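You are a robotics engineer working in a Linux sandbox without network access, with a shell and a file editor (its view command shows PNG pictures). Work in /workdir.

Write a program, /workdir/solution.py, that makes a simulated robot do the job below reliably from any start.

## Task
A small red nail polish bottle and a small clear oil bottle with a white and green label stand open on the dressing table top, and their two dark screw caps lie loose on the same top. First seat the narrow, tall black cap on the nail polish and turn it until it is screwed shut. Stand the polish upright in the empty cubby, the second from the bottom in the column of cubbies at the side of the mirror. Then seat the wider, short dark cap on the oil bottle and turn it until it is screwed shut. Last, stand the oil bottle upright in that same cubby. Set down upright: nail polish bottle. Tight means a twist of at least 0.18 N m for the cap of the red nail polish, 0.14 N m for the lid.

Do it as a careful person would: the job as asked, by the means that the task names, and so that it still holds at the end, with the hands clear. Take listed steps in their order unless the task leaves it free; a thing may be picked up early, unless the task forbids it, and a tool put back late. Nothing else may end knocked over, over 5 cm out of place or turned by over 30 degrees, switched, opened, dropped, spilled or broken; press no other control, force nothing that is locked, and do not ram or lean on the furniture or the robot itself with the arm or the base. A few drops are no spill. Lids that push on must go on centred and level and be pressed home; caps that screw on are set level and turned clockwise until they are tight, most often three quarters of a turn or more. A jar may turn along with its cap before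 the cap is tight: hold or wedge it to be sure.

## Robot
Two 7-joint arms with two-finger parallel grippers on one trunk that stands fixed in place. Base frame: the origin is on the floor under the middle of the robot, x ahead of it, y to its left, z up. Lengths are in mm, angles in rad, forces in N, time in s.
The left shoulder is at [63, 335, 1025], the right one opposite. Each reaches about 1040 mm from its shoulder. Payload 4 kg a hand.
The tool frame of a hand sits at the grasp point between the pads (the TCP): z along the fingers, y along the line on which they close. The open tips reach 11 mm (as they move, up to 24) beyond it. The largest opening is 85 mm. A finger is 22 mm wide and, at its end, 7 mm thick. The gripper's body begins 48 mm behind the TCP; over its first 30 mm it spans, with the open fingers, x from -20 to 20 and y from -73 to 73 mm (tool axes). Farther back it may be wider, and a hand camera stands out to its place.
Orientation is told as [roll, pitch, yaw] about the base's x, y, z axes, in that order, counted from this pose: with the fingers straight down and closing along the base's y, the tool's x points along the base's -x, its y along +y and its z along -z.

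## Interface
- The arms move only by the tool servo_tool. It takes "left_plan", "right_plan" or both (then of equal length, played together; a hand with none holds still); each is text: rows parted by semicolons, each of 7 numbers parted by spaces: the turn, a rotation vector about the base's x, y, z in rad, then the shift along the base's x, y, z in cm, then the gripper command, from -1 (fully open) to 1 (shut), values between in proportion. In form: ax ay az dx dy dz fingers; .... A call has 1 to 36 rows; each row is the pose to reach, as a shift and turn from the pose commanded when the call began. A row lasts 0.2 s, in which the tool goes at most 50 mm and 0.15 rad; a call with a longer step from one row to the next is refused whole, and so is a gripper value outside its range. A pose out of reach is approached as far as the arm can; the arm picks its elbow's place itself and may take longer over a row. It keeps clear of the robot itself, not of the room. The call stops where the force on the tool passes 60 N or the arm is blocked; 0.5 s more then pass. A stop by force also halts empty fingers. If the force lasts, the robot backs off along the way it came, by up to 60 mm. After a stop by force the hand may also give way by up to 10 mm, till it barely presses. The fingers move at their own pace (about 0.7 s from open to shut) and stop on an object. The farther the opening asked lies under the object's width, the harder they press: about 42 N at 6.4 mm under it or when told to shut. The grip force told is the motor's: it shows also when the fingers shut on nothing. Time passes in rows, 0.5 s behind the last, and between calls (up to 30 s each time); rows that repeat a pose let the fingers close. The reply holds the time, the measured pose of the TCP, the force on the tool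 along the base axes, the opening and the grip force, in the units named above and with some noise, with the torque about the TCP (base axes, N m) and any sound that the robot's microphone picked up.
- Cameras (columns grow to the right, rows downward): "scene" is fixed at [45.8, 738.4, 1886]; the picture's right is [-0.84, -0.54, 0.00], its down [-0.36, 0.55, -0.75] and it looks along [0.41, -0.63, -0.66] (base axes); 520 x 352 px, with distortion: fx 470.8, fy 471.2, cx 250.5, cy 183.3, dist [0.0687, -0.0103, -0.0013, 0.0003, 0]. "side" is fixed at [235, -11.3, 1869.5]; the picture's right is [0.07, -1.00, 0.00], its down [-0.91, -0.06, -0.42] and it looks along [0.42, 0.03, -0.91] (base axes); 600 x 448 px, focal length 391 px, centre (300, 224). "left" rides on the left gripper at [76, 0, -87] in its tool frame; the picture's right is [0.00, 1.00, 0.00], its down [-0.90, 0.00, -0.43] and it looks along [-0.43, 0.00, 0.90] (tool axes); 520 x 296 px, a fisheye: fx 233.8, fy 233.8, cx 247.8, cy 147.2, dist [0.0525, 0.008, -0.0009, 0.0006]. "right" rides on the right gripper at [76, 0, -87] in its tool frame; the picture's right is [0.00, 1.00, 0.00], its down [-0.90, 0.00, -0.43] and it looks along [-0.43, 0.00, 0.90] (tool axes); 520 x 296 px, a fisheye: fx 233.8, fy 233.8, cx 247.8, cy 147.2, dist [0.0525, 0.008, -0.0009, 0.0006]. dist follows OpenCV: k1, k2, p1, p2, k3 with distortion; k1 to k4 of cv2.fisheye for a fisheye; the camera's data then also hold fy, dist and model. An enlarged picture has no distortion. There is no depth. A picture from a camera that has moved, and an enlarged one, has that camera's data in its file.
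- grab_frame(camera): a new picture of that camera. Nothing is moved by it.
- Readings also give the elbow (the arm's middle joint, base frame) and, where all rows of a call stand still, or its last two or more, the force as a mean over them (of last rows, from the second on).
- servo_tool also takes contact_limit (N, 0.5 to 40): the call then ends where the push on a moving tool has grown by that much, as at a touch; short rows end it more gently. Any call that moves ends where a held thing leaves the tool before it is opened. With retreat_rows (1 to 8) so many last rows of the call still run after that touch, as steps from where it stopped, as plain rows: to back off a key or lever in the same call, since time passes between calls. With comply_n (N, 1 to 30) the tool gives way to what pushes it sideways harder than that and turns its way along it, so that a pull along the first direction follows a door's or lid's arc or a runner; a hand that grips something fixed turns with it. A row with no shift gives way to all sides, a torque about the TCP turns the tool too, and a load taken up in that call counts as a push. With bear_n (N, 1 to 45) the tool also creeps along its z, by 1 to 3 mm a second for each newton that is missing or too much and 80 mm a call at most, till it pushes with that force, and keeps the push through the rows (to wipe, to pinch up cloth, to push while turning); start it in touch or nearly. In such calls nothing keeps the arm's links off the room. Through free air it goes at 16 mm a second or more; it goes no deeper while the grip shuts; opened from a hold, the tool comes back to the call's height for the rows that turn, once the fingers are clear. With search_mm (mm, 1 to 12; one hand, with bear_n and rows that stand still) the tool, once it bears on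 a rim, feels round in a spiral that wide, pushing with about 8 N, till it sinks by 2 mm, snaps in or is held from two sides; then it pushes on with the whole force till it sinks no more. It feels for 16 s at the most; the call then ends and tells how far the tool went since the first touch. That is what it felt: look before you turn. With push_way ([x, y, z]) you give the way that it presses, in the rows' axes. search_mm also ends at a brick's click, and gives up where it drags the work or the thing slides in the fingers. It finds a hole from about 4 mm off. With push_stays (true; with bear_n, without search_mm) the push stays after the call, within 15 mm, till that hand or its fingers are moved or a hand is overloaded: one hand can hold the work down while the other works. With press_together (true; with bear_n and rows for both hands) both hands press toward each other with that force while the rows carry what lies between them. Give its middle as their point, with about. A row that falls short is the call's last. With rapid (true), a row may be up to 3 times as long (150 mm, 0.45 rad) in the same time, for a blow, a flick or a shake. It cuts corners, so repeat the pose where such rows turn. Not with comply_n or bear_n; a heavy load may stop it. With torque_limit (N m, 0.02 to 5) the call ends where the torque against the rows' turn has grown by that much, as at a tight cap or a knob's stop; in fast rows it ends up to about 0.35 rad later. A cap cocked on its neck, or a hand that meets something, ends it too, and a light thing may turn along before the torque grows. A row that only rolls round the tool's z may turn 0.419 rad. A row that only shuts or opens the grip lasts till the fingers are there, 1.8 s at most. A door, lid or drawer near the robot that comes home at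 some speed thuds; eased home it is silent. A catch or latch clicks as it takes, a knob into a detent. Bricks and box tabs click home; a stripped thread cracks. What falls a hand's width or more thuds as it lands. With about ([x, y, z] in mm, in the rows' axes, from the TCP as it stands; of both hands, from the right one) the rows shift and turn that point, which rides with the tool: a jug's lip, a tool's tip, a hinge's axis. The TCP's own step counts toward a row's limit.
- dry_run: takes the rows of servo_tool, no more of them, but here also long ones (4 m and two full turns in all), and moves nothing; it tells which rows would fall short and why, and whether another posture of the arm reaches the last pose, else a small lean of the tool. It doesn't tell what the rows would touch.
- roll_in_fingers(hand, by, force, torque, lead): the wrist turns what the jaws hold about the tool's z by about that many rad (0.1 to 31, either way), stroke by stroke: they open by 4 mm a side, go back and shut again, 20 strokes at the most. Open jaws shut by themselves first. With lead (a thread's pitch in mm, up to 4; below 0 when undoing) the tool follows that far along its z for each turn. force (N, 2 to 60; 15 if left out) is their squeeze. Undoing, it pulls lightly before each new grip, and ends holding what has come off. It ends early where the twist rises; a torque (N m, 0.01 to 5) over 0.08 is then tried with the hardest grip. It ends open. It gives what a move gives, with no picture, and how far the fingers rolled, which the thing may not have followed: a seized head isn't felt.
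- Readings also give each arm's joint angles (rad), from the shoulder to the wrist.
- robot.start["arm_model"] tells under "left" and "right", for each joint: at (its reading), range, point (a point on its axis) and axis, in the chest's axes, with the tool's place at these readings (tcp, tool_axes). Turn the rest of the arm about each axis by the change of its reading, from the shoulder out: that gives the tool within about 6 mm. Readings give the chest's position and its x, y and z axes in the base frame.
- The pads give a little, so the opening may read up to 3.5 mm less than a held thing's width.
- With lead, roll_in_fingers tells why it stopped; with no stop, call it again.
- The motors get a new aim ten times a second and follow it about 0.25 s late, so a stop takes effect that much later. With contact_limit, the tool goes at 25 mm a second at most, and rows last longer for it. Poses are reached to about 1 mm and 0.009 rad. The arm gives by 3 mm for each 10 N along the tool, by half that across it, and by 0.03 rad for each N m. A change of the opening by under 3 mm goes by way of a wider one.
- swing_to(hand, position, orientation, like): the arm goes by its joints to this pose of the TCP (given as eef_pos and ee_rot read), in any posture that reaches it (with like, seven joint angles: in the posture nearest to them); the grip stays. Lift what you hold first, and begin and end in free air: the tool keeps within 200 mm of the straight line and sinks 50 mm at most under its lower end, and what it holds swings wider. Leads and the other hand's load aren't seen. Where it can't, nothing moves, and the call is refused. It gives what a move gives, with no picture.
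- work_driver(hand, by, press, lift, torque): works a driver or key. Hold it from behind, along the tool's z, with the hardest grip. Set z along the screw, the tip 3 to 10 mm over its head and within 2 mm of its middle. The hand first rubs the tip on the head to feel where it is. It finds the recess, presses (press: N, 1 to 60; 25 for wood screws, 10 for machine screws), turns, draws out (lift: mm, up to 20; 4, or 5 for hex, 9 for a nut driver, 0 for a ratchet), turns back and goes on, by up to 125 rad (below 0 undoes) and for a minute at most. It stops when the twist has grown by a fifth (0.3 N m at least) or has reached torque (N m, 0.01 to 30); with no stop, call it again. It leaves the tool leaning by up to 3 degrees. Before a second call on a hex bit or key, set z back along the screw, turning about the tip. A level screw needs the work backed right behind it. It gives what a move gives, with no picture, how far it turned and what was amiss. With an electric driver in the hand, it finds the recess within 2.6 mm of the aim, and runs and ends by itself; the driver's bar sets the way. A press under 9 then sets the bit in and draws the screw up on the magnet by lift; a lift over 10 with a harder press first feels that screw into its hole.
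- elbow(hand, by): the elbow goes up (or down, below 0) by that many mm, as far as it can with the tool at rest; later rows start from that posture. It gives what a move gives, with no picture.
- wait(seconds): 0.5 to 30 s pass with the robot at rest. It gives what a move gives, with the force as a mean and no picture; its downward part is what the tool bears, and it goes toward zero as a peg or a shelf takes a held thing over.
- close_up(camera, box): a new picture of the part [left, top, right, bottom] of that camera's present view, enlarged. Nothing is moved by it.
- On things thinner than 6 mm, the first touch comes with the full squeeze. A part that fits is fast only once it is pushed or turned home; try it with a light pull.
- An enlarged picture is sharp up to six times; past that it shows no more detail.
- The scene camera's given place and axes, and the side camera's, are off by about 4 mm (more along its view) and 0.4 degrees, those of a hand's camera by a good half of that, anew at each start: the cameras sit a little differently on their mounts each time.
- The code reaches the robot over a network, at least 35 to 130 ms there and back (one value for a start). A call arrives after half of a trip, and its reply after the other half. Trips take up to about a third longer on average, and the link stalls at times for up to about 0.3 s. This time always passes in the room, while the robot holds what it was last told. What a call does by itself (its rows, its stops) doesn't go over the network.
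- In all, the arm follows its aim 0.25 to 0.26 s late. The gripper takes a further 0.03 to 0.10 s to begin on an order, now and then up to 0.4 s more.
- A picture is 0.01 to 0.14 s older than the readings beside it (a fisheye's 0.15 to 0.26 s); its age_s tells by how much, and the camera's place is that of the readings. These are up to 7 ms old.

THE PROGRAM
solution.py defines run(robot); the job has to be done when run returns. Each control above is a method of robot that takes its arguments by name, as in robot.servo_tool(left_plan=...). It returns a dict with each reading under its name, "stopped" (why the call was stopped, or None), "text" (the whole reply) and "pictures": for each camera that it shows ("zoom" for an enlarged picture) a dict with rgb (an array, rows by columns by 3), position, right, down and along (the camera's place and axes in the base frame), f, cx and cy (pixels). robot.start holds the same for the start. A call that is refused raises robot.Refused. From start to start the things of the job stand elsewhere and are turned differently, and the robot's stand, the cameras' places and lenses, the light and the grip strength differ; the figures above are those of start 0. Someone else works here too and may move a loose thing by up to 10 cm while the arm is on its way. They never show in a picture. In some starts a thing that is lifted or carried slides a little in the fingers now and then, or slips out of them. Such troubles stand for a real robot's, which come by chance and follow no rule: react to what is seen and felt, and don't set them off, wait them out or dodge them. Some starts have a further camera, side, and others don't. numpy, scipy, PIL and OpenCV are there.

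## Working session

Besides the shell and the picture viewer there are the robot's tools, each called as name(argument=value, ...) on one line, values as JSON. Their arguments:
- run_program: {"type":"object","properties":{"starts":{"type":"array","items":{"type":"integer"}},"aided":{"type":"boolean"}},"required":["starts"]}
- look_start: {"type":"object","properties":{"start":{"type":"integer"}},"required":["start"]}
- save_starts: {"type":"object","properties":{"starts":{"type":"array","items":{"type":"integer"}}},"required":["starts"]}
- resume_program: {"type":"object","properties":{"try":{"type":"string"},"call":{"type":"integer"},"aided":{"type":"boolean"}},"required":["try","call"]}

Start 0 reads:
time_s: 0.0
left_eef_pos: [330.0, 180.9, 1272.0]
left_ee_rot: [0.0, 0.0, 0.0]
left_ft_force: [0.5, -0.2, 0.2]
left_wrist_torque: [-0.03, -0.01, 0.0]
left_gripper_width: 85.0
left_grasp_force: 0.2
left_joint angles: [0.492, 0.059, -0.009, 1.061, 0.0, 2.021, 2.641]
left_elbow: [84.5, 323.4, 1448.3]
right_eef_pos: [344.7, -150.6, 1243.0]
right_ee_rot: [0.0, 0.0, 0.0]
right_ft_force: [-0.6, -0.6, 0.8]
right_wrist_torque: [0.0, -0.01, 0.02]
right_gripper_width: 85.2
right_grasp_force: 0.0
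right_joint angles: [0.503, 0.101, -0.066, 1.115, 0.007, 1.925, 2.576]
right_elbow: [100.9, -310.7, 1440.7]
chest position: [0.0, -0.1, 1024.6]
chest axes: [[1.0, -0.0002, 0.0], [0.0002, 1.0, 0.0], [0.0, 0.0, 1.0]]
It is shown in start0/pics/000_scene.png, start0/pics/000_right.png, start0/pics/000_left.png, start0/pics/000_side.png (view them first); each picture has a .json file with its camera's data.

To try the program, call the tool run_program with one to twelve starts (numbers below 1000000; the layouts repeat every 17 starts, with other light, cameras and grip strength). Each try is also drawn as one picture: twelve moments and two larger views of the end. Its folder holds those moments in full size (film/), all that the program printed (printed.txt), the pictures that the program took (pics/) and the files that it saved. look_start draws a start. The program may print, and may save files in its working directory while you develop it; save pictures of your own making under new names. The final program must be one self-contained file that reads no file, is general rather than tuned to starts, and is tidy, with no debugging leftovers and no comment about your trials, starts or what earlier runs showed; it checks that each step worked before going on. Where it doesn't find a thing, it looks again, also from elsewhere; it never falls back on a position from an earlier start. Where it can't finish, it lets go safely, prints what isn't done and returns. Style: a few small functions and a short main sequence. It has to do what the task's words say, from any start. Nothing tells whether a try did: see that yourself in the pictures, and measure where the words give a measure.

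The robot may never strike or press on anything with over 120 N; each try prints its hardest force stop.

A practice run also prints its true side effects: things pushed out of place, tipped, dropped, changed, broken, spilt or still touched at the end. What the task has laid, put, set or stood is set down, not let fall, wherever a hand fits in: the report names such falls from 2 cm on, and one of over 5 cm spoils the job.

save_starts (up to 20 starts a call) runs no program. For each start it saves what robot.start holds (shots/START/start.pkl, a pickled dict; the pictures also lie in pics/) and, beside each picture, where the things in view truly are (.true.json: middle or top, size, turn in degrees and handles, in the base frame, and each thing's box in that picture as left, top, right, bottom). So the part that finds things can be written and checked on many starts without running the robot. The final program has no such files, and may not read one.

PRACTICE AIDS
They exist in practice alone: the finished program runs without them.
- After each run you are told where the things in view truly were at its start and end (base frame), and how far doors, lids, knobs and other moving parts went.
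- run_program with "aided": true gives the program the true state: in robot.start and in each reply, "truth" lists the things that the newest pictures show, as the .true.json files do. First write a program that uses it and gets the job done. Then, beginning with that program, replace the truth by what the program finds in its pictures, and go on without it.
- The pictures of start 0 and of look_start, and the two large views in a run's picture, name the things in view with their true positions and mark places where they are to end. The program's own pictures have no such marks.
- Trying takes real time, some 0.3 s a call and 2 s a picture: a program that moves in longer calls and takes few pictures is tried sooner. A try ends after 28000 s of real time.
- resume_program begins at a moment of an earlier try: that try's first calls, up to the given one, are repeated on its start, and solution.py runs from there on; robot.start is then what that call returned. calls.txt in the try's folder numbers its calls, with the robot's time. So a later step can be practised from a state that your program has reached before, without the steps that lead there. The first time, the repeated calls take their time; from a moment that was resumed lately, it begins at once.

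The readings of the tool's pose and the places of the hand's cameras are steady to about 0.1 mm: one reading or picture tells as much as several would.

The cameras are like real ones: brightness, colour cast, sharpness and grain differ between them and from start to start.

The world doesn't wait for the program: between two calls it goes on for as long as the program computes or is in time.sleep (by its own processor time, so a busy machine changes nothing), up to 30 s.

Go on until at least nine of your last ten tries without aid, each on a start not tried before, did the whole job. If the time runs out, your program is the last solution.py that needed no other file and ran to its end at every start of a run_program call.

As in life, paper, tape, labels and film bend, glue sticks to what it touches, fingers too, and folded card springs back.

```bash
cd /workdir; ls -laR . | head -50; nproc; free -g; python3 -V; pip list 2>/dev/null
```

```text
.:
total 16
drwxr-xr-x  4 agent agent 4096 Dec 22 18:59 .
drwxr-xr-x 22 root  root  4096 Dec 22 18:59 ..
drwxr-xr-x  2 agent agent 4096 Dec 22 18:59 pics
drwxr-xr-x  3 agent agent 4096 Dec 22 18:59 start0

./pics:
total 8
drwxr-xr-x 2 agent agent 4096 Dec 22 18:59 .
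drwxr-xr-x 4 agent agent 4096 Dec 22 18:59 ..

./start0:
total 12
drwxr-xr-x 3 agent agent 4096 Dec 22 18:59 .
drwxr-xr-x 4 agent agent 4096 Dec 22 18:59 ..
drwxr-xr-x 2 agent agent 4096 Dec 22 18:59 pics

./start0/pics:
total 960
drwxr-xr-x 2 agent agent   4096 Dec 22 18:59 .
drwxr-xr-x 3 agent agent   4096 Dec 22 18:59 ..
-rw-r--r-- 1 agent agent    268 Jan  1  1970 000_left.json
-rw-r--r-- 1 agent agent 181830 Jan  1  1970 000_left.png
-rw-r--r-- 1 agent agent    266 Jan  1  1970 000_right.json
-rw-r--r-- 1 agent agent 178584 Jan  1  1970 000_right.png
-rw-r--r-- 1 agent agent    275 Jan  1  1970 000_scene.json
-rw-r--r-- 1 agent agent 249972 Jan  1  1970 000_scene.png
-rw-r--r-- 1 agent agent    195 Jan  1  1970 000_side.json
-rw-r--r-- 1 agent agent 338838 Jan  1  1970 000_side.png
2
               total        used        free      shared  buff/cache   available
Mem:               3           0           3           0           0           3
Swap:              0           0           0
Python 3.13.15
```

View /workdir/start0/pics/000_scene.png

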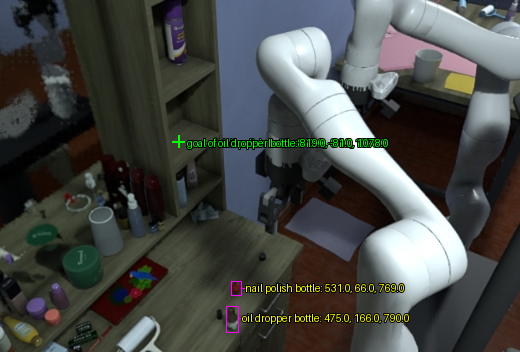

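View /workdir/start0/pics/000_side.png

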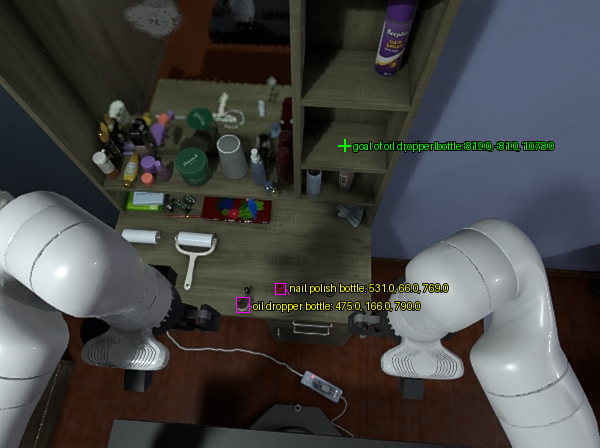

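View /workdir/start0/pics/000_left.png

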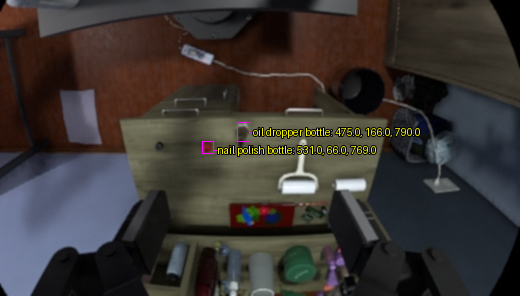

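View /workdir/start0/pics/000_right.png

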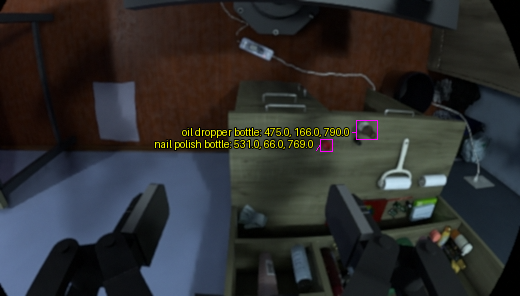

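save_starts(starts=[0,1,2,3,4,5,6,7,8,9,10,11,12,13,14,15,16])

```text
shots/0: start.pkl, pics/000_scene.true.json, pics/000_right.true.json, pics/000_left.true.json, pics/000_side.true.json
shots/1: start.pkl, pics/000_scene.true.json, pics/000_right.true.json, pics/000_left.true.json, pics/000_side.true.json
shots/2: start.pkl, pics/000_scene.true.json, pics/000_right.true.json, pics/000_left.true.json, pics/000_side.true.json
shots/3: start.pkl, pics/000_scene.true.json, pics/000_right.true.json, pics/000_left.true.json, pics/000_side.true.json
shots/4: start.pkl, pics/000_scene.true.json, pics/000_right.true.json, pics/000_left.true.json, pics/000_side.true.json
shots/5: start.pkl, pics/000_scene.true.json, pics/000_right.true.json, pics/000_left.true.json, pics/000_side.true.json
shots/6: start.pkl, pics/000_scene.true.json, pics/000_right.true.json, pics/000_left.true.json, pics/000_side.true.json
shots/7: start.pkl, pics/000_scene.true.json, pics/000_right.true.json, pics/000_left.true.json, pics/000_side.true.json
shots/8: start.pkl, pics/000_scene.true.json, pics/000_right.true.json, pics/000_left.true.json, pics/000_side.true.json
shots/9: start.pkl, pics/000_scene.true.json, pics/000_right.true.json, pics/000_left.true.json, pics/000_side.true.json
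shots/10: start.pkl, pics/000_scene.true.json, pics/000_right.true.json, pics/000_left.true.json, pics/000_side.true.json
shots/11: start.pkl, pics/000_scene.true.json, pics/000_right.true.json, pics/000_left.true.json, pics/000_side.true.json
shots/12: start.pkl, pics/000_scene.true.json, pics/000_right.true.json, pics/000_left.true.json, pics/000_side.true.json
shots/13: start.pkl, pics/000_scene.true.json, pics/000_right.true.json, pics/000_left.true.json, pics/000_side.true.json
shots/14: start.pkl, pics/000_scene.true.json, pics/000_right.true.json, pics/000_left.true.json, pics/000_side.true.json
shots/15: start.pkl, pics/000_scene.true.json, pics/000_right.true.json, pics/000_left.true.json, pics/000_side.true.json
shots/16: start.pkl, pics/000_scene.true.json, pics/000_right.true.json, pics/000_left.true.json, pics/000_side.true.json
```

```bash
cd /workdir; cat start0/pics/*.json; python3 -c "import numpy,scipy,cv2,PIL;print(numpy.__version__,scipy.__version__,cv2.__version__,PIL.__version__)"; python3 -c "import matplotlib"; python3 -c "import torch"; python3 -c "import sklearn"; which gcc g++
```

```text
{"position": [254.0, 181.3, 1359.6], "right": [-0.0001, 1.0, -0.0002], "down": [0.903, 0.0002, 0.4296], "along": [0.4296, -0.0001, -0.903], "f": 233.8, "cx": 247.8, "cy": 147.2, "fy": 233.8, "dist": [0.0525, 0.008, -0.0009, 0.0006], "model": "fisheye", "age_s": 0.185}{"position": [269.4, -150.7, 1329.7], "right": [-0.0005, 1.0, -0.0001], "down": [0.9029, 0.0004, 0.43], "along": [0.43, 0.0001, -0.9029], "f": 233.8, "cx": 247.8, "cy": 147.2, "fy": 233.8, "dist": [0.0525, 0.008, -0.0009, 0.0006], "model": "fisheye", "age_s": 0.186}{"position": [45.8, 738.4, 1886.0], "right": [-0.8416, -0.5401, 0.0], "down": [-0.3555, 0.5538, -0.7529], "along": [0.4067, -0.6337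, -0.6581], "f": 470.8, "cx": 250.5, "cy": 183.3, "fy": 471.2, "dist": [0.0687, -0.0103, -0.0013, 0.0003, 0], "model": "radial", "age_s": 0.024}{"position": [235.0, -11.3, 1869.5], "right": [0.069, -0.9976, 0.0], "down": [-0.9059, -0.0627, -0.4188], "along": [0.4178, 0.0289, -0.9081], "f": 391.4, "cx": 300.0, "cy": 224.0, "age_s": 0.047}2.3.5 1.16.1 4.12.0 12.3.0Traceback (most recent call last):
  File "<string>", line 1, in <module>
    import matplotlib
ModuleNotFoundError: No module named 'matplotlib'
Traceback (most recent call last):
  File "<string>", line 1, in <module>
    import torch
ModuleNotFoundError: No module named 'torch'
Traceback (most recent call last):
  File "<string>", line 1, in <module>
    import sklearn
ModuleNotFoundError: No module named 'sklearn'
which: no gcc in (/usr/local/sbin:/usr/local/bin:/usr/sbin:/usr/bin:/sbin:/bin)
which: no g++ in (/usr/local/sbin:/usr/local/bin:/usr/sbin:/usr/bin:/sbin:/bin)
```

```bash
cd /workdir; ls shots/*/pics | head -60; cat shots/0/pics/000_side.true.json; echo; cat shots/0/pics/000_left.true.json; python3 -c "
import pickle
d=pickle.load(open('shots/0/start.pkl','rb'))
for k,v in d.items():
    if k!='pictures': print(k,':',v)
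for k,v in d['pictures'].items(): print(k,{a:(b if a!='rgb' else b.shape) for a,b in v.items()})
"
```

```text
shots/0/pics:
000_left.json
000_left.png
000_left.true.json
000_right.json
000_right.png
000_right.true.json
000_scene.json
000_scene.png
000_scene.true.json
000_side.json
000_side.png
000_side.true.json

shots/1/pics:
000_left.json
000_left.png
000_left.true.json
000_right.json
000_right.png
000_right.true.json
000_scene.json
000_scene.png
000_scene.true.json
000_side.json
000_side.png
000_side.true.json

shots/10/pics:
000_left.json
000_left.png
000_left.true.json
000_right.json
000_right.png
000_right.true.json
000_scene.json
000_scene.png
000_scene.true.json
000_side.json
000_side.png
000_side.true.json

shots/11/pics:
000_left.json
000_left.png
000_left.true.json
000_right.json
000_right.png
000_right.true.json
000_scene.json
000_scene.png
000_scene.true.json
000_side.json
000_side.png
000_side.true.json

shots/12/pics:
000_left.json
000_left.png
000_left.true.json
{"time_s": 0.0, "things": [{"name": "nail polish bottle", "centre": [531.0, 66.0, 769.0], "size": [27.0, 27.0, 39.0], "yaw": -34.0, "tilt": 0, "foot_top_z": [750.0, 789.0], "box": [275, 283, 285, 294]}, {"name": "second hutch cubby", "top": [819.0, -81.0, 1078.0], "size": [196.0, 128.0], "yaw": -90.0}, {"name": "oil dropper bottle", "centre": [475.0, 166.0, 790.0], "size": [32.0, 32.0, 80.0], "yaw": -129.0, "tilt": 0, "foot_top_z": [750.0, 830.0], "box": [236, 297, 249, 312]}]}
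{"time_s": 0.0, "things": [{"name": "nail polish bottle", "centre": [531.0, 66.0, 769.0], "size": [27.0, 27.0, 39.0], "yaw": -34.0, "tilt": 0, "foot_top_z": [750.0, 789.0], "box": [202, 141, 213, 153]}, {"name": "second hutch cubby", "top": [819.0, -81.0, 1078.0], "size": [196.0, 128.0], "yaw": -90.0}, {"name": "oil dropper bottle", "centre": [475.0, 166.0, 790.0], "size": [32.0, 32.0, 80.0], "yaw": -129.0, "tilt": 0, "foot_top_z": [750.0, 830.0], "box": [237, 122, 249, 141]}]}stopped : None
text : time_s: 0.0
left_eef_pos: [330.0, 180.9, 1272.0]
left_ee_rot: [0.0, 0.0, 0.0]
left_ft_force: [0.5, -0.2, 0.2]
left_wrist_torque: [-0.03, -0.01, 0.0]
left_gripper_width: 85.0
left_grasp_force: 0.2
left_joint angles: [0.492, 0.059, -0.009, 1.061, 0.0, 2.021, 2.641]
left_elbow: [84.5, 323.4, 1448.3]
right_eef_pos: [344.7, -150.6, 1243.0]
right_ee_rot: [0.0, 0.0, 0.0]
right_ft_force: [-0.6, -0.6, 0.8]
right_wrist_torque: [0.0, -0.01, 0.02]
right_gripper_width: 85.2
right_grasp_force: 0.0
right_joint angles: [0.503, 0.101, -0.066, 1.115, 0.007, 1.925, 2.576]
right_elbow: [100.9, -310.7, 1440.7]
chest position: [0.0, -0.1, 1024.6]
chest axes: [[1.0, -0.0002, 0.0], [0.0002, 1.0, 0.0], [0.0, 0.0, 1.0]]
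time_s : 0.0
left_eef_pos : [330.0, 180.9, 1272.0]
left_ee_rot : [0.0, 0.0, 0.0]
left_ft_force : [0.5, -0.2, 0.2]
left_wrist_torque : [-0.03, -0.01, 0.0]
left_gripper_width : 85.0
left_grasp_force : 0.2
left_joint angles : [0.492, 0.059, -0.009, 1.061, 0.0, 2.021, 2.641]
left_elbow : [84.5, 323.4, 1448.3]
right_eef_pos : [344.7, -150.6, 1243.0]
right_ee_rot : [0.0, 0.0, 0.0]
right_ft_force : [-0.6, -0.6, 0.8]
right_wrist_torque : [0.0, -0.01, 0.02]
right_gripper_width : 85.2
right_grasp_force : 0.0
right_joint angles : [0.503, 0.101, -0.066, 1.115, 0.007, 1.925, 2.576]
right_elbow : [100.9, -310.7, 1440.7]
chest position : [0.0, -0.1, 1024.6]
chest axes : [[1.0, -0.0002, 0.0], [0.0002, 1.0, 0.0], [0.0, 0.0, 1.0]]
arm_model : {'left': {'at': [0.49218, 0.05986, -0.00873, 1.06064, 0.00052, 2.02109, 2.64103], 'range': [[-3.05433, 3.05433], [-2.19911, 2.19911], [-3.05433, 3.05433], [0.03491, 2.53073], [-3.05433, 3.05433], [-2.04204, 2.04204], [-3.05433, 3.05433]], 'point': [[60.0, 330.0, -128.4], [62.5, 334.7, 0.0], [76.7, 334.4, 210.0], [84.7, 322.9, 420.0], [246.3, 227.2, 510.7], [329.9, 181.2, 556.8], [329.8, 181.1, 389.3]], 'axis': [[0.0, 0.0, -1.0], [0.4726, 0.8813, 0.0], [0.0528, -0.0283, 0.9982], [0.4803, 0.8771, -0.0005], [0.7898, -0.4322, 0.4351], [0.4801, 0.8772, 0.0], [-0.0001, 0.0, -1.0]], 'slides': [False, False, False, False, False, False, False], 'tcp': [329.7, 181.1, 247.3], 'tool_axes': [[-1.0, 0.0002, 0.0001], [0.0002, 1.0, 0.0], [-0.0001, 0.0, -1.0]]}, 'right': {'at': [0.50335, 0.10123, -0.06562, 1.11561, 0.00698, 1.92492, 2.57541], 'range': [[-3.05433, 3.05433], [-2.19911, 2.19911], [-3.05433, 3.05433], [0.03491, 2.53073], [-3.05433, 3.05433], [-2.04204, 2.04204], [-3.05433, 3.05433]], 'point': [[60.0, -330.0, -128.4], [62.6, -334.7, 0.0], [84.3, -330.0, 209.3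], [99.5, -314.4, 418.6], [261.0, -204.2, 491.0], [344.8, -150.8, 527.7], [344.7, -150.6, 360.3]], 'axis': [[0.0, 0.0, 1.0], [-0.4823, 0.876, 0.0], [-0.0885, -0.0487, -0.9949], [-0.5384, 0.8427, 0.0066], [-0.7916, -0.503, -0.3468], [-0.5363, 0.844, 0.0], [0.0, 0.0, 1.0]], 'slides': [False, False, False, False, False, False, False], 'tcp': [344.7, -150.6, 218.2], 'tool_axes': [[-1.0, 0.0002, 0.0], [0.0002, 1.0, 0.0], [0.0, 0.0, -1.0]]}}
scene {'position': array([  45.8,  738.4, 1886. ]), 'right': array([-0.8416, -0.5401,  0.    ]), 'down': array([-0.3555,  0.5538, -0.7529]), 'along': array([ 0.4067, -0.6337, -0.6581]), 'f': 470.8, 'cx': 250.5, 'cy': 183.3, 'fy': 471.2, 'dist': array([ 0.0687, -0.0103, -0.0013,  0.0003,  0.    ]), 'model': 'radial', 'age_s': 0.024, 'rgb': (352, 520, 3)}
right {'position': array([ 269.4, -150.7, 1329.7]), 'right': array([-5.e-04,  1.e+00, -1.e-04]), 'down': array([9.029e-01, 4.000e-04, 4.300e-01]), 'along': array([ 4.300e-01,  1.000e-04, -9.029e-01]), 'f': 233.8, 'cx': 247.8, 'cy': 147.2, 'fy': 233.8, 'dist': array([ 0.0525,  0.008 , -0.0009,  0.0006]), 'model': 'fisheye', 'age_s': 0.186, 'rgb': (296, 520, 3)}
left {'position': array([ 254. ,  181.3, 1359.6]), 'right': array([-1.e-04,  1.e+00, -2.e-04]), 'down': array([9.030e-01, 2.000e-04, 4.296e-01]), 'along': array([ 4.296e-01, -1.000e-04, -9.030e-01]), 'f': 233.8, 'cx': 247.8, 'cy': 147.2, 'fy': 233.8, 'dist': array([ 0.0525,  0.008 , -0.0009,  0.0006]), 'model': 'fisheye', 'age_s': 0.185, 'rgb': (296, 520, 3)}
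side {'position': array([ 235. ,  -11.3, 1869.5]), 'right': array([ 0.069 , -0.9976,  0.    ]), 'down': array([-0.9059, -0.0627, -0.4188]), 'along': array([ 0.4178,  0.0289, -0.9081]), 'f': 391.4, 'cx': 300.0, 'cy': 224.0, 'age_s': 0.047, 'rgb': (448, 600, 3)}
```

```bash
cd /workdir; python3 -c "
import json,pickle,glob
for s in range(17):
    d=pickle.load(open(f'shots/{s}/start.pkl','rb'))
    T={}
    for f in glob.glob(f'shots/{s}/pics/*.true.json'):
        for t in json.load(open(f))['things']: T[t['name']]=t
    print(s,list(d['pictures']),d['left_eef_pos'],d['right_eef_pos'],d['chest position'],d['pictures']['scene']['position'],d['pictures'].get('side',{}).get('position'))
    for n,t in T.items(): print('    ',n,t.get('centre',t.get('top')),t['size'],t['yaw'])
"
python3 -c "
from PIL import Image
import os
for cam in ['scene','side','left','right']:
    ims=[Image.open(f'shots/{s}/pics/000_{cam}.png') if os.path.exists(f'shots/{s}/pics/000_{cam}.png') else Image.new('RGB',(520,300)) for s in range(17)]
    w=max(i.width for i in ims);h=max(i.height for i in ims)
    for part in range(2):
        M=Image.new('RGB',(3*w,3*h))
        for k,i in enumerate(ims[part*9:part*9+9]): M.paste(i,((k%3)*w,(k//3)*h))
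        M.save(f'/tmp/m_{cam}{part}.png')
"
```

```text
0 ['scene', 'right', 'left', 'side'] [330.0, 180.9, 1272.0] [344.7, -150.6, 1243.0] [0.0, -0.1, 1024.6] [  45.8  738.4 1886. ] [ 235.   -11.3 1869.5]
     nail polish bottle [531.0, 66.0, 769.0] [27.0, 27.0, 39.0] -34.0
     second hutch cubby [819.0, -81.0, 1078.0] [196.0, 128.0] -90.0
     oil dropper bottle [475.0, 166.0, 790.0] [32.0, 32.0, 80.0] -129.0
1 ['scene', 'right', 'left', 'side'] [347.2, 144.9, 1264.1] [342.3, -156.1, 1243.1] [-0.0, 0.0, 1024.8] [ 720.9  676.6 1565.8] [ 540.8   15.7 1933.7]
     nail polish bottle [877.0, 109.0, 769.0] [27.0, 27.0, 39.0] 105.0
     second hutch cubby [805.0, -212.0, 1078.0] [196.0, 128.0] -135.0
     oil dropper bottle [818.0, -83.0, 790.0] [32.0, 32.0, 80.0] -3.0
2 ['scene', 'right', 'left', 'side'] [349.4, 139.0, 1268.1] [337.7, -165.6, 1243.0] [0.0, 0.1, 1024.8] [ 727.9  466.6 1695.9] [ 509.6  186.4 2223.8]
     nail polish bottle [641.0, -122.0, 769.0] [27.0, 27.0, 39.0] 147.0
     second hutch cubby [734.0, -212.0, 1078.0] [196.0, 128.0] -135.0
     oil dropper bottle [745.0, 6.0, 790.0] [32.0, 32.0, 80.0] 164.0
     hair spray can [707.0, -269.0, 1377.0] [48.0, 48.0, 154.0] -135.0
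     lid [707.0, -269.0, 1444.0] [48.0, 48.0, 43.0] -135.0
3 ['scene', 'right', 'left', 'side'] [356.5, 119.8, 1242.9] [356.1, -120.9, 1243.0] [0.3, 0.1, 1024.8] [ 813.2  463.5 1709. ] [ 460.5  -97.3 1889.1]
     nail polish bottle [804.0, 90.0, 769.0] [27.0, 27.0, 39.0] 14.0
     second hutch cubby [805.0, -212.0, 1078.0] [196.0, 128.0] -135.0
     oil dropper bottle [675.0, 45.0, 790.0] [32.0, 32.0, 80.0] 121.0
4 ['scene', 'right', 'left', 'side'] [355.1, 124.3, 1243.0] [329.8, -180.7, 1243.0] [-0.1, -0.0, 1024.9] [ 679.9  501.  1700.4] [ 301.7  342.  2169. ]
     nail polish bottle [816.0, 57.0, 769.0] [27.0, 27.0, 39.0] -131.0
     second hutch cubby [734.0, -212.0, 1078.0] [196.0, 128.0] -135.0
     oil dropper bottle [574.0, -141.0, 790.0] [32.0, 32.0, 80.0] -148.0
     hair spray can [707.0, -269.0, 1377.0] [48.0, 48.0, 154.0] -135.0
     lid [707.0, -269.0, 1444.0] [48.0, 48.0, 43.0] -135.0
5 ['scene', 'right', 'left', 'side'] [373.0, 47.7, 1243.1] [298.5, -229.2, 1243.0] [0.1, -0.0, 1024.8] [ 229.4 -548.5 1719.7] [  60.5  -81.3 2171.1]
     nail polish bottle [479.0, 20.0, 769.0] [27.0, 27.0, 39.0] -15.0
     second hutch cubby [769.0, -181.0, 1078.0] [196.0, 128.0] -90.0
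     oil dropper bottle [483.0, -239.0, 790.0] [32.0, 32.0, 80.0] 49.0Traceback (most recent call last):
  File "<string>", line 9, in <module>
    for n,t in T.items(): print('    ',n,t.get('centre',t.get('top')),t['size'],t['yaw'])
                                                                      ~^^^^^^^^
KeyError: 'size'
```

View /tmp/m_side0.png

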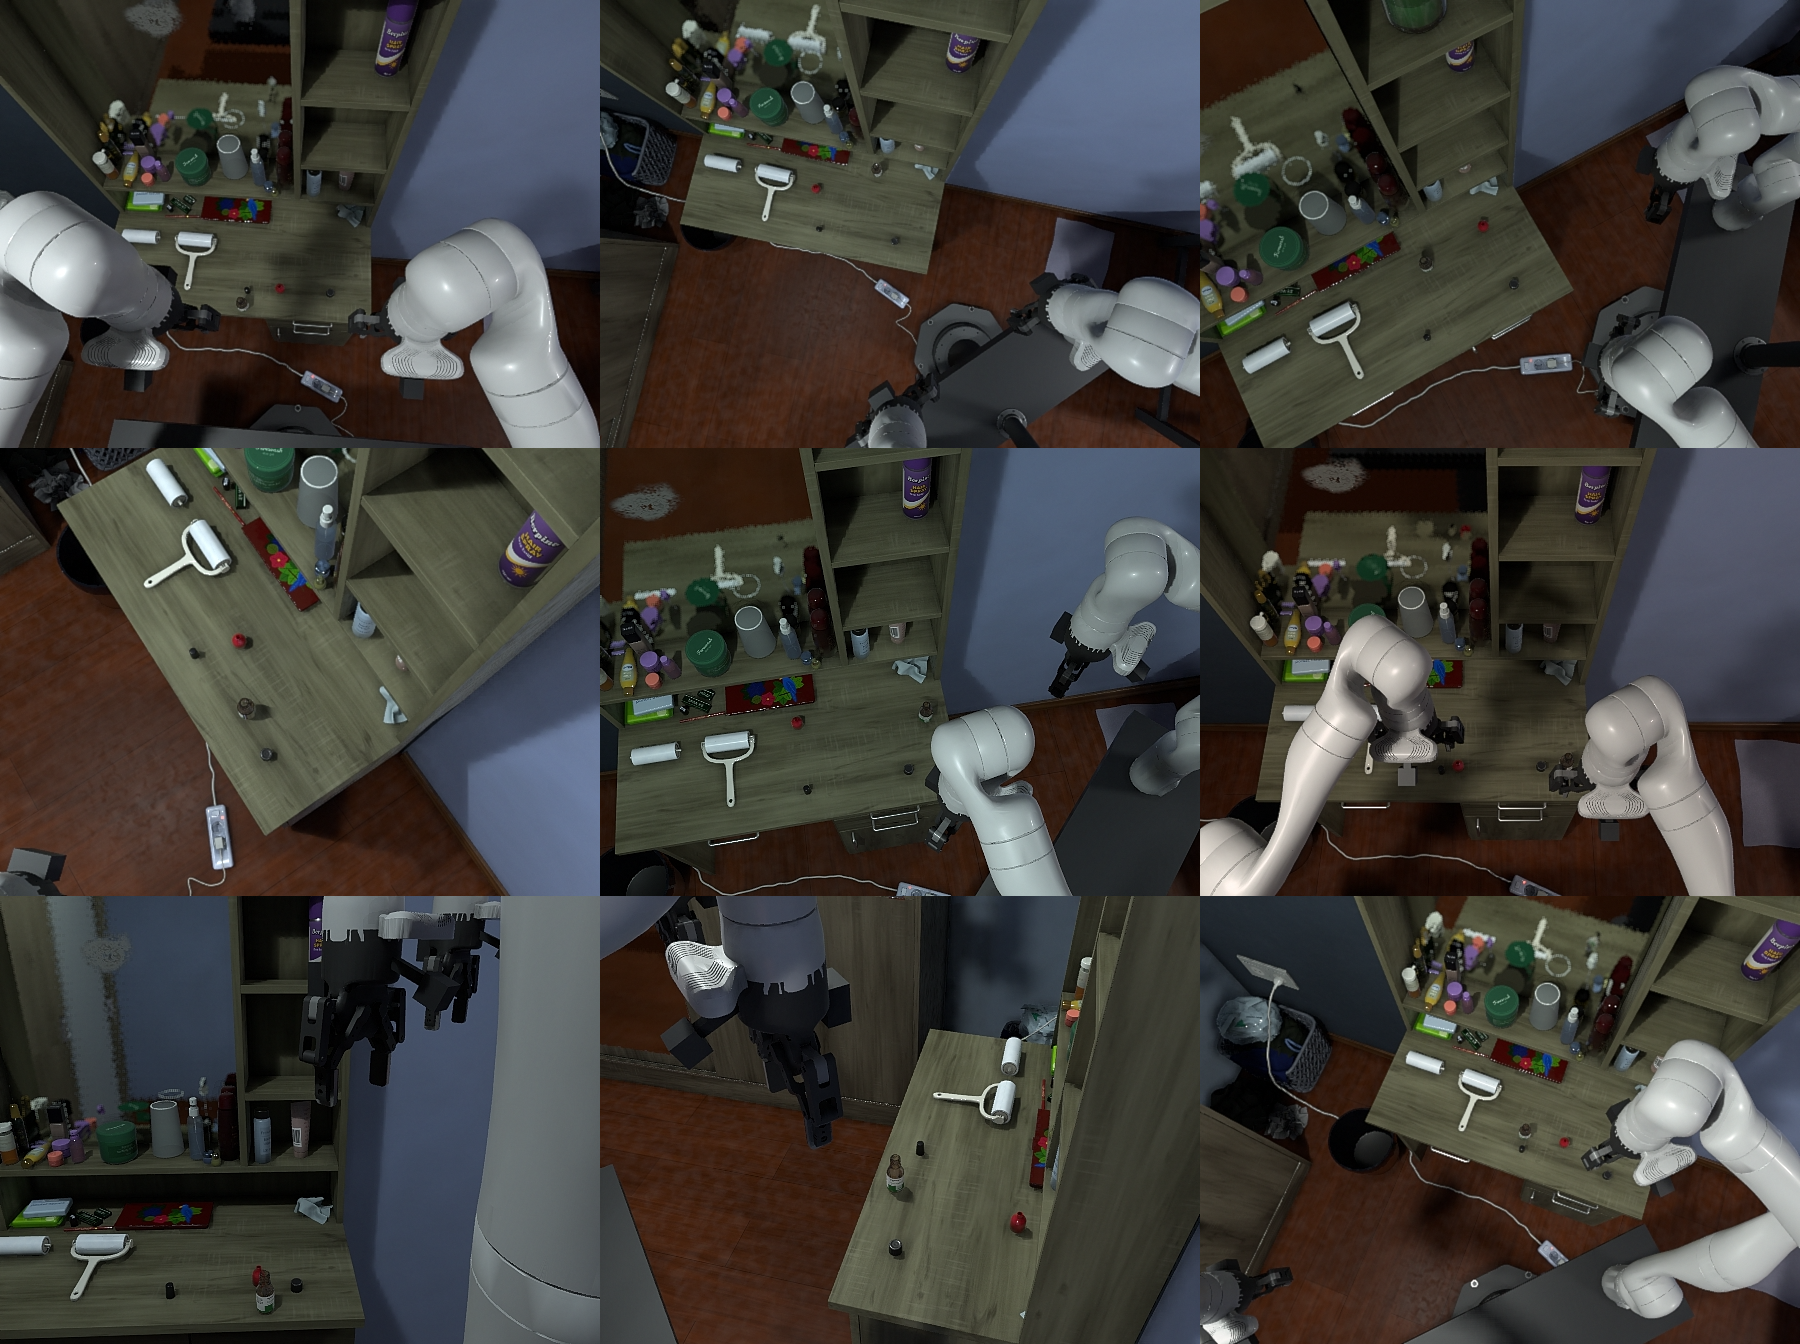

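View /tmp/m_scene0.png

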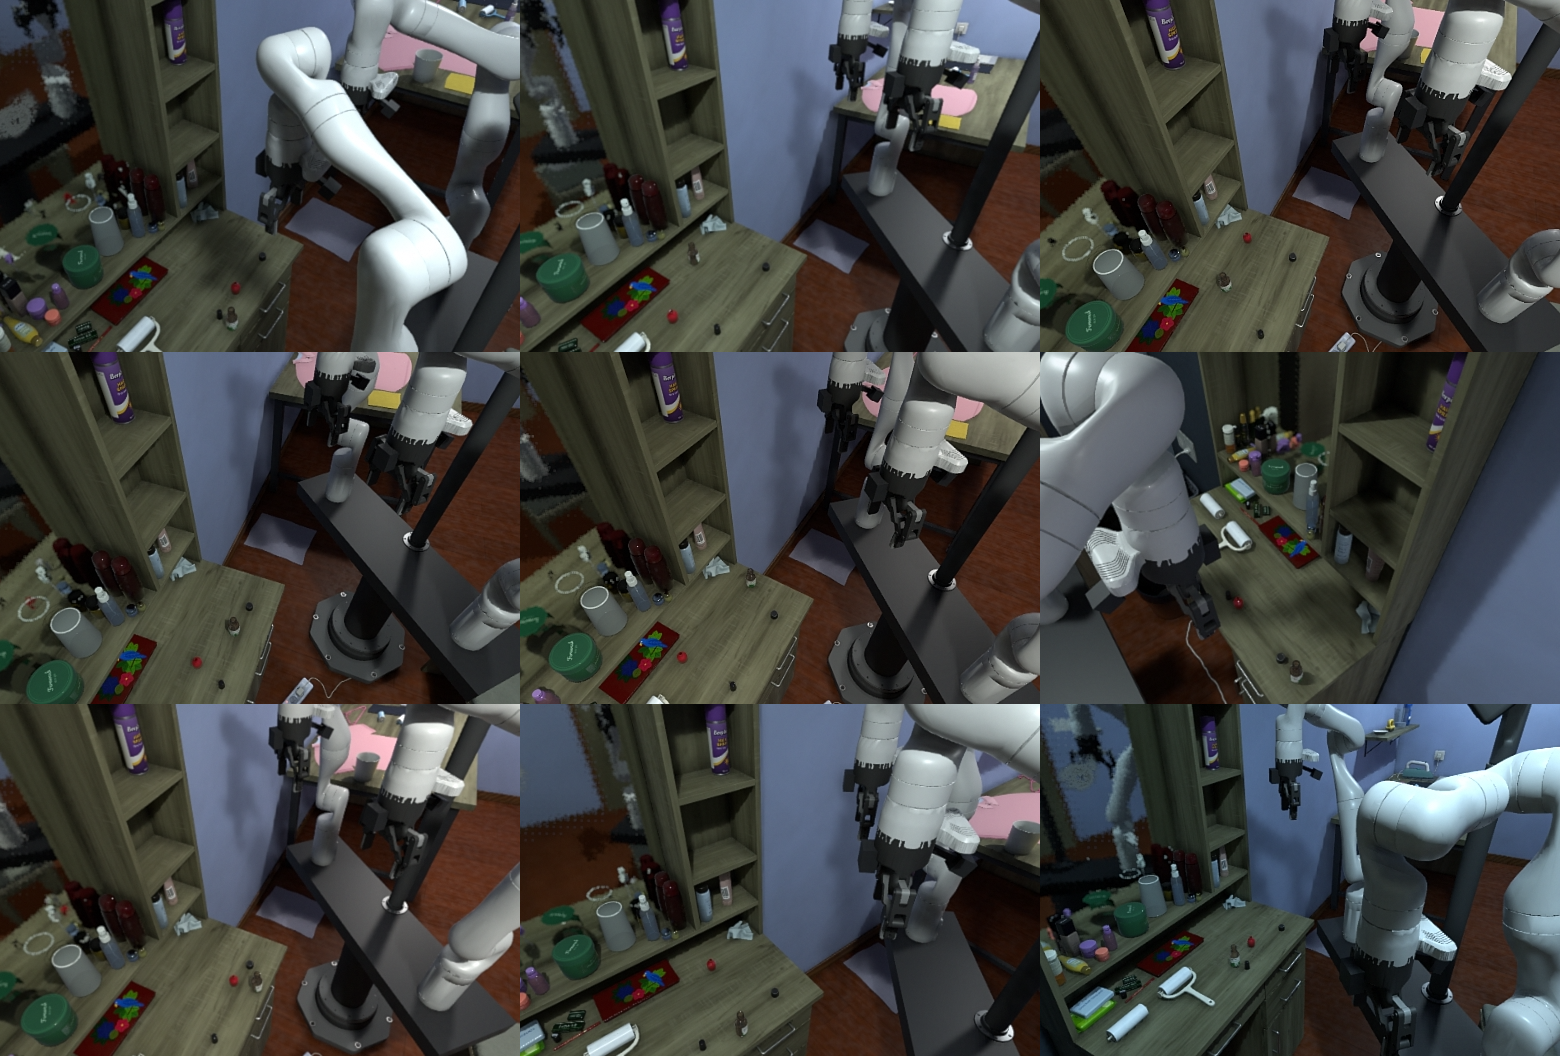

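```bash
cd /workdir; python3 -c "
import json,pickle,glob
import numpy as np
for s in range(17):
    d=pickle.load(open(f'shots/{s}/start.pkl','rb'))
    T={}
    for f in glob.glob(f'shots/{s}/pics/*.true.json'):
        for t in json.load(open(f))['things']: T[t['name']]=t
    print(s,list(d['pictures']),d['left_eef_pos'],d['right_eef_pos'],d['left_ee_rot'],d['right_ee_rot'],d['chest position'])
    c=T['second hutch cubby']; a=np.radians(c['yaw']+90); R=np.array([[np.cos(a),-np.sin(a)],[np.sin(a),np.cos(a)]])
    loc=lambda p:np.round(R.T@(np.array(p[:2])-c['top'][:2]))
    print('   robot at',loc([0,0]),'yaw',c['yaw']+90)
    for n,t in T.items():
        if 'size' in t: print('    ',n,t.get('centre',t.get('top')),t['size'],t['yaw'],loc(t.get('centre',t.get('top'))))
        else: print('    ',t)
"

```

```text
0 ['scene', 'right', 'left', 'side'] [330.0, 180.9, 1272.0] [344.7, -150.6, 1243.0] [0.0, 0.0, 0.0] [0.0, 0.0, 0.0] [0.0, -0.1, 1024.6]
   robot at [-819.   81.] yaw 0.0
     nail polish bottle [531.0, 66.0, 769.0] [27.0, 27.0, 39.0] -34.0 [-288.  147.]
     second hutch cubby [819.0, -81.0, 1078.0] [196.0, 128.0] -90.0 [0. 0.]
     oil dropper bottle [475.0, 166.0, 790.0] [32.0, 32.0, 80.0] -129.0 [-344.  247.]
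1 ['scene', 'right', 'left', 'side'] [347.2, 144.9, 1264.1] [342.3, -156.1, 1243.1] [0.0, 0.0, 0.0] [0.0, 0.0, 0.0] [-0.0, 0.0, 1024.8]
   robot at [-719. -419.] yaw -45.0
     nail polish bottle [877.0, 109.0, 769.0] [27.0, 27.0, 39.0] 105.0 [-176.  278.]
     second hutch cubby [805.0, -212.0, 1078.0] [196.0, 128.0] -135.0 [0. 0.]
     oil dropper bottle [818.0, -83.0, 790.0] [32.0, 32.0, 80.0] -3.0 [-82. 100.]
2 ['scene', 'right', 'left', 'side'] [349.4, 139.0, 1268.1] [337.7, -165.6, 1243.0] [0.0, 0.0, 0.0] [0.0, 0.0, 0.0] [0.0, 0.1, 1024.8]
   robot at [-669. -369.] yaw -45.0
     nail polish bottle [641.0, -122.0, 769.0] [27.0, 27.0, 39.0] 147.0 [-129.   -2.]
     second hutch cubby [734.0, -212.0, 1078.0] [196.0, 128.0] -135.0 [0. 0.]
     oil dropper bottle [745.0, 6.0, 790.0] [32.0, 32.0, 80.0] 164.0 [-146.  162.]
     hair spray can [707.0, -269.0, 1377.0] [48.0, 48.0, 154.0] -135.0 [ 21. -59.]
     lid [707.0, -269.0, 1444.0] [48.0, 48.0, 43.0] -135.0 [ 21. -59.]
3 ['scene', 'right', 'left', 'side'] [356.5, 119.8, 1242.9] [356.1, -120.9, 1243.0] [0.0, 0.0, 0.0] [0.0, 0.0, 0.0] [0.3, 0.1, 1024.8]
   robot at [-719. -419.] yaw -45.0
     nail polish bottle [804.0, 90.0, 769.0] [27.0, 27.0, 39.0] 14.0 [-214.  213.]
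     second hutch cubby [805.0, -212.0, 1078.0] [196.0, 128.0] -135.0 [0. 0.]
     oil dropper bottle [675.0, 45.0, 790.0] [32.0, 32.0, 80.0] 121.0 [-274.   90.]
4 ['scene', 'right', 'left', 'side'] [355.1, 124.3, 1243.0] [329.8, -180.7, 1243.0] [0.0, 0.0, 0.0] [0.0, 0.0, 0.0] [-0.1, -0.0, 1024.9]
   robot at [-669. -369.] yaw -45.0
     nail polish bottle [816.0, 57.0, 769.0] [27.0, 27.0, 39.0] -131.0 [-132.  248.]
     second hutch cubby [734.0, -212.0, 1078.0] [196.0, 128.0] -135.0 [0. 0.]
     oil dropper bottle [574.0, -141.0, 790.0] [32.0, 32.0, 80.0] -148.0 [-163.  -63.]
     hair spray can [707.0, -269.0, 1377.0] [48.0, 48.0, 154.0] -135.0 [ 21. -59.]
     lid [707.0, -269.0, 1444.0] [48.0, 48.0, 43.0] -135.0 [ 21. -59.]
5 ['scene', 'right', 'left', 'side'] [373.0, 47.7, 1243.1] [298.5, -229.2, 1243.0] [0.0, 0.0, 0.0] [0.0, 0.0, 0.0] [0.1, -0.0, 1024.8]
   robot at [-769.  181.] yaw 0.0
     nail polish bottle [479.0, 20.0, 769.0] [27.0, 27.0, 39.0] -15.0 [-290.  201.]
     second hutch cubby [769.0, -181.0, 1078.0] [196.0, 128.0] -90.0 [0. 0.]
     oil dropper bottle [483.0, -239.0, 790.0] [32.0, 32.0, 80.0] 49.0 [-286.  -58.]
     {'name': 'water spray pump', 'centre': [753.0, 42.0, 1045.0], 'moves': 'slides', 'axis': [0.0, 0.0, -1.0], 'now': -0.0, 'shut_open': [0.0, 5.0], 'box': [241, 276, 249, 285]}
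     shampoo cap [749.0, -34.0, 1048.0] [41.0, 40.0, 29.0] -30.0 [-20. 147.]
     lotion cap [728.0, -112.0, 1024.0] [33.0, 32.0, 19.0] -50.0 [-41.  69.]
6 ['scene', 'right', 'left', 'side'] [310.1, 213.2, 1243.1] [363.3, -97.4, 1269.5] [0.0, 0.0, 0.0] [0.002, -0.003, 0.0] [-0.2, 0.0, 1024.8]
   robot at [-619. -419.] yaw -45.0
     nail polish bottle [595.0, 102.0, 769.0] [27.0, 27.0, 39.0] -144.0 [-270.   74.]
     second hutch cubby [734.0, -141.0, 1078.0] [196.0, 128.0] -135.0 [0. 0.]
     oil dropper bottle [537.0, 141.0, 790.0] [32.0, 32.0, 80.0] -72.0 [-339.   60.]
     hair spray can [707.0, -198.0, 1377.0] [48.0, 48.0, 154.0] -135.0 [ 21. -59.]
     lid [707.0, -198.0, 1444.0] [48.0, 48.0, 43.0] -135.0 [ 21. -59.]
7 ['scene', 'right', 'left', 'side'] [340.0, 160.8, 1243.1] [352.5, -131.5, 1243.0] [0.0, 0.0, 0.002] [0.0, 0.0, 0.0] [0.2, -0.0, 1024.8]
   robot at [-669. -369.] yaw -45.0
     nail polish bottle [738.0, -76.0, 769.0] [27.0, 27.0, 39.0] 168.0 [-93.  99.]
     second hutch cubby [734.0, -212.0, 1078.0] [196.0, 128.0] -135.0 [0. 0.]
     oil dropper bottle [604.0, 116.0, 790.0] [32.0, 32.0, 80.0] -20.0 [-324.  140.]
     hair spray can [707.0, -269.0, 1377.0] [48.0, 48.0, 154.0] -135.0 [ 21. -59.]
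     lid [707.0, -269.0, 1444.0] [48.0, 48.0, 43.0] -135.0 [ 21. -59.]
8 ['scene', 'right', 'left', 'side'] [373.6, 335.2, 1129.6] [315.2, -334.6, 1243.2] [0.0, -0.002, 0.0] [0.0, 0.0, 0.0] [-0.1, 0.0, 1024.8]
   robot at [-819.   81.] yaw -45.0
     nail polish bottle [447.0, -366.0, 769.0] [27.0, 27.0, 39.0] -50.0 [-244.  138.]
     second hutch cubby [522.0, -636.0, 1078.0] [196.0, 128.0] -135.0 [0. 0.]
     oil dropper bottle [517.0, -281.0, 790.0] [32.0, 32.0, 80.0] 177.0 [-255.  247.]
     lotion cap [542.0, -559.0, 1024.0] [33.0, 32.0, 19.0] -95.0 [-40.  69.]
     shampoo cap [612.0, -518.0, 1048.0] [41.0, 40.0, 29.0] -75.0 [-20. 147.]
     hair spray can [495.0, -693.0, 1377.0] [48.0, 48.0, 154.0] -135.0 [ 21. -59.]
     body lotion bottle [542.0, -559.0, 965.0] [37.0, 37.0, 119.0] -95.0 [-40.  69.]
     {'name': 'water spray pump', 'centre': [668.0, -467.0, 1045.0], 'moves': 'slides', 'axis': [0.0, 0.0, -1.0], 'now': -0.0, 'shut_open': [0.0, 5.0]}
     conditioner cap [649.0, -554.0, 1048.0] [41.0, 40.0, 29.0] -75.0 [ 32. 148.]
     shampoo bottle [612.0, -518.0, 975.0] [49.0, 49.0, 139.0] -75.0 [-20. 147.]
     hand cream tube [497.0, -638.0, 977.0] [50.0, 32.0, 127.0] -115.0 [-16. -19.]
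     perfume cap [605.0, -472.0, 928.0] [15.0, 15.0, 11.0] -135.0 [-57. 175.]
     lid [495.0, -693.0, 1444.0] [48.0, 48.0, 43.0] -135.0 [ 21. -59.]
9 ['scene', 'right', 'left', 'side'] [354.9, 124.7, 1243.0] [332.4, -176.2, 1243.0] [0.0, 0.0, 0.0] [0.0, 0.0, 0.0] [0.1, 0.1, 1025.0]
   robot at [-769.  131.] yaw 0.0
     nail polish bottle [487.0, 15.0, 769.0] [27.0, 27.0, 39.0] -125.0 [-282.  146.]
     second hutch cubby [769.0, -131.0, 1078.0] [196.0, 128.0] -90.0 [0. 0.]
     oil dropper bottle [555.0, -5.0, 790.0] [32.0, 32.0, 80.0] -108.0 [-214.  126.]
     {'name': 'water spray pump', 'centre': [753.0, 92.0, 1045.0], 'moves': 'slides', 'axis': [0.0, 0.0, -1.0], 'now': -0.0, 'shut_open': [0.0, 5.0], 'box': [229, 282, 236, 287]}
10 ['scene', 'right', 'left', 'side'] [339.5, 162.0, 1243.2] [357.4, -117.3, 1242.7] [0.0, 0.0, 0.0] [0.0, 0.0, 0.0] [-0.0, 0.1, 1024.9]
   robot at [-669. -470.] yaw -45.0
     nail polish bottle [902.0, 204.0, 769.0] [27.0, 27.0, 39.0] 34.0 [-175.  313.]
     second hutch cubby [805.0, -141.0, 1078.0] [196.0, 128.0] -135.0 [0. 0.]
     oil dropper bottle [521.0, 62.0, 790.0] [32.0, 32.0, 80.0] -179.0 [-344.  -57.]
     hair spray can [778.0, -198.0, 1377.0] [48.0, 48.0, 154.0] -135.0 [ 21. -59.]
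11 ['scene', 'right', 'left', 'side'] [362.4, 99.9, 1243.0] [344.8, -150.2, 1243.0] [0.0, 0.0, 0.0] [0.0, 0.0, 0.0] [-0.1, -0.2, 1024.8]
   robot at [-869.  131.] yaw 0.0
     nail polish bottle [549.0, 163.0, 769.0] [27.0, 27.0, 39.0] 152.0 [-320.  294.]
     second hutch cubby [869.0, -131.0, 1078.0] [196.0, 128.0] -90.0 [0. 0.]
     oil dropper bottle [551.0, -45.0, 790.0] [32.0, 32.0, 80.0] 122.0 [-318.   86.]
12 ['scene', 'right', 'left', 'side'] [335.2, 170.5, 1242.9] [361.5, -103.9, 1243.1] [0.0, 0.0, 0.0] [0.0, 0.0, 0.0] [0.1, 0.1, 1024.9]
   robot at [-569. -369.] yaw -45.0
     nail polish bottle [473.0, -1.0, 769.0] [27.0, 27.0, 39.0] -89.0 [-233.  -35.]
     second hutch cubby [663.0, -141.0, 1078.0] [196.0, 128.0] -135.0 [0. 0.]
     oil dropper bottle [740.0, 134.0, 790.0] [32.0, 32.0, 80.0] -71.0 [-140.  249.]
     hair spray can [636.0, -198.0, 1377.0] [48.0, 48.0, 154.0] -135.0 [ 21. -59.]
     lid [636.0, -198.0, 1444.0] [48.0, 48.0, 43.0] -135.0 [ 21. -59.]
     lotion cap [683.0, -64.0, 1024.0] [33.0, 32.0, 19.0] -95.0 [-40.  69.]
     hand cream tube [638.0, -143.0, 977.0] [50.0, 32.0, 127.0] -115.0 [-16. -19.]
     body lotion bottle [683.0, -64.0, 965.0] [37.0, 37.0, 119.0] -95.0 [-40.  69.]
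     tube cap [638.0, -143.0, 913.0] [32.0, 32.0, 15.0] -115.0 [-16. -19.]
     jar candle [665.0, -141.0, 1575.0] [80.0, 80.0, 90.0] -135.0 [1. 1.]
     shampoo cap [753.0, -23.0, 1048.0] [41.0, 40.0, 29.0] -75.0 [-20. 147.]
13 ['scene', 'right', 'left', 'side'] [351.5, 134.0, 1243.1] [348.7, -141.4, 1242.7] [0.0, 0.0, 0.0] [0.0, 0.0, 0.0] [-0.3, -0.0, 1024.6]
   robot at [-669. -369.] yaw -45.0
     nail polish bottle [670.0, 25.0, 769.0] [27.0, 27.0, 39.0] 114.0 [-213.  122.]
     second hutch cubby [734.0, -212.0, 1078.0] [196.0, 128.0] -135.0 [0. 0.]
     oil dropper bottle [471.0, -41.0, 790.0] [32.0, 32.0, 80.0] 20.0 [-307.  -65.]
     hair spray can [707.0, -269.0, 1377.0] [48.0, 48.0, 154.0] -135.0 [ 21. -59.]
     lid [707.0, -269.0, 1444.0] [48.0, 48.0, 43.0] -135.0 [ 21. -59.]
14 ['scene', 'right', 'left', 'side'] [328.3, 183.4, 1242.9] [360.9, -106.1, 1265.5] [0.0, 0.0, 0.0] [0.0, 0.0, 0.0] [-0.1, -0.1, 1024.8]
   robot at [-669. -369.] yaw -45.0
     nail polish bottle [725.0, 248.0, 769.0] [27.0, 27.0, 39.0] 151.0 [-332.  319.]
     second hutch cubby [734.0, -212.0, 1078.0] [196.0, 128.0] -135.0 [0. 0.]
     oil dropper bottle [608.0, 103.0, 790.0] [32.0, 32.0, 80.0] 37.0 [-312.  134.]
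     hair spray can [707.0, -269.0, 1377.0] [48.0, 48.0, 154.0] -135.0 [ 21. -59.]
     lid [707.0, -269.0, 1444.0] [48.0, 48.0, 43.0] -135.0 [ 21. -59.]
15 ['scene', 'right', 'left', 'side'] [334.5, 172.3, 1243.0] [360.4, -107.4, 1243.0] [0.0, 0.0, 0.0] [0.0, 0.0, 0.0] [-0.0, -0.1, 1024.7]
   robot at [-719. -419.] yaw -45.0
     nail polish bottle [704.0, 95.0, 769.0] [27.0, 27.0, 39.0] 92.0 [-288.  146.]
     second hutch cubby [805.0, -212.0, 1078.0] [196.0, 128.0] -135.0 [0. 0.]
     oil dropper bottle [825.0, 134.0, 790.0] [32.0, 32.0, 80.0] -20.0 [-231.  259.]
16 ['scene', 'right', 'left', 'side'] [351.6, 134.1, 1243.4] [352.7, -131.2, 1243.0] [0.0, -0.002, 0.0] [0.0, 0.0, 0.0] [0.1, 0.0, 1024.7]
   robot at [-669. -369.] yaw -45.0
     nail polish bottle [491.0, 18.0, 769.0] [27.0, 27.0, 39.0] -48.0 [-334.   -9.]
     second hutch cubby [734.0, -212.0, 1078.0] [196.0, 128.0] -135.0 [0. 0.]
     oil dropper bottle [559.0, 32.0, 790.0] [32.0, 32.0, 80.0] -154.0 [-296.   49.]
     hair spray can [707.0, -269.0, 1377.0] [48.0, 48.0, 154.0] -135.0 [ 21. -59.]
     lid [707.0, -269.0, 1444.0] [48.0, 48.0, 43.0] -135.0 [ 21. -59.]
```

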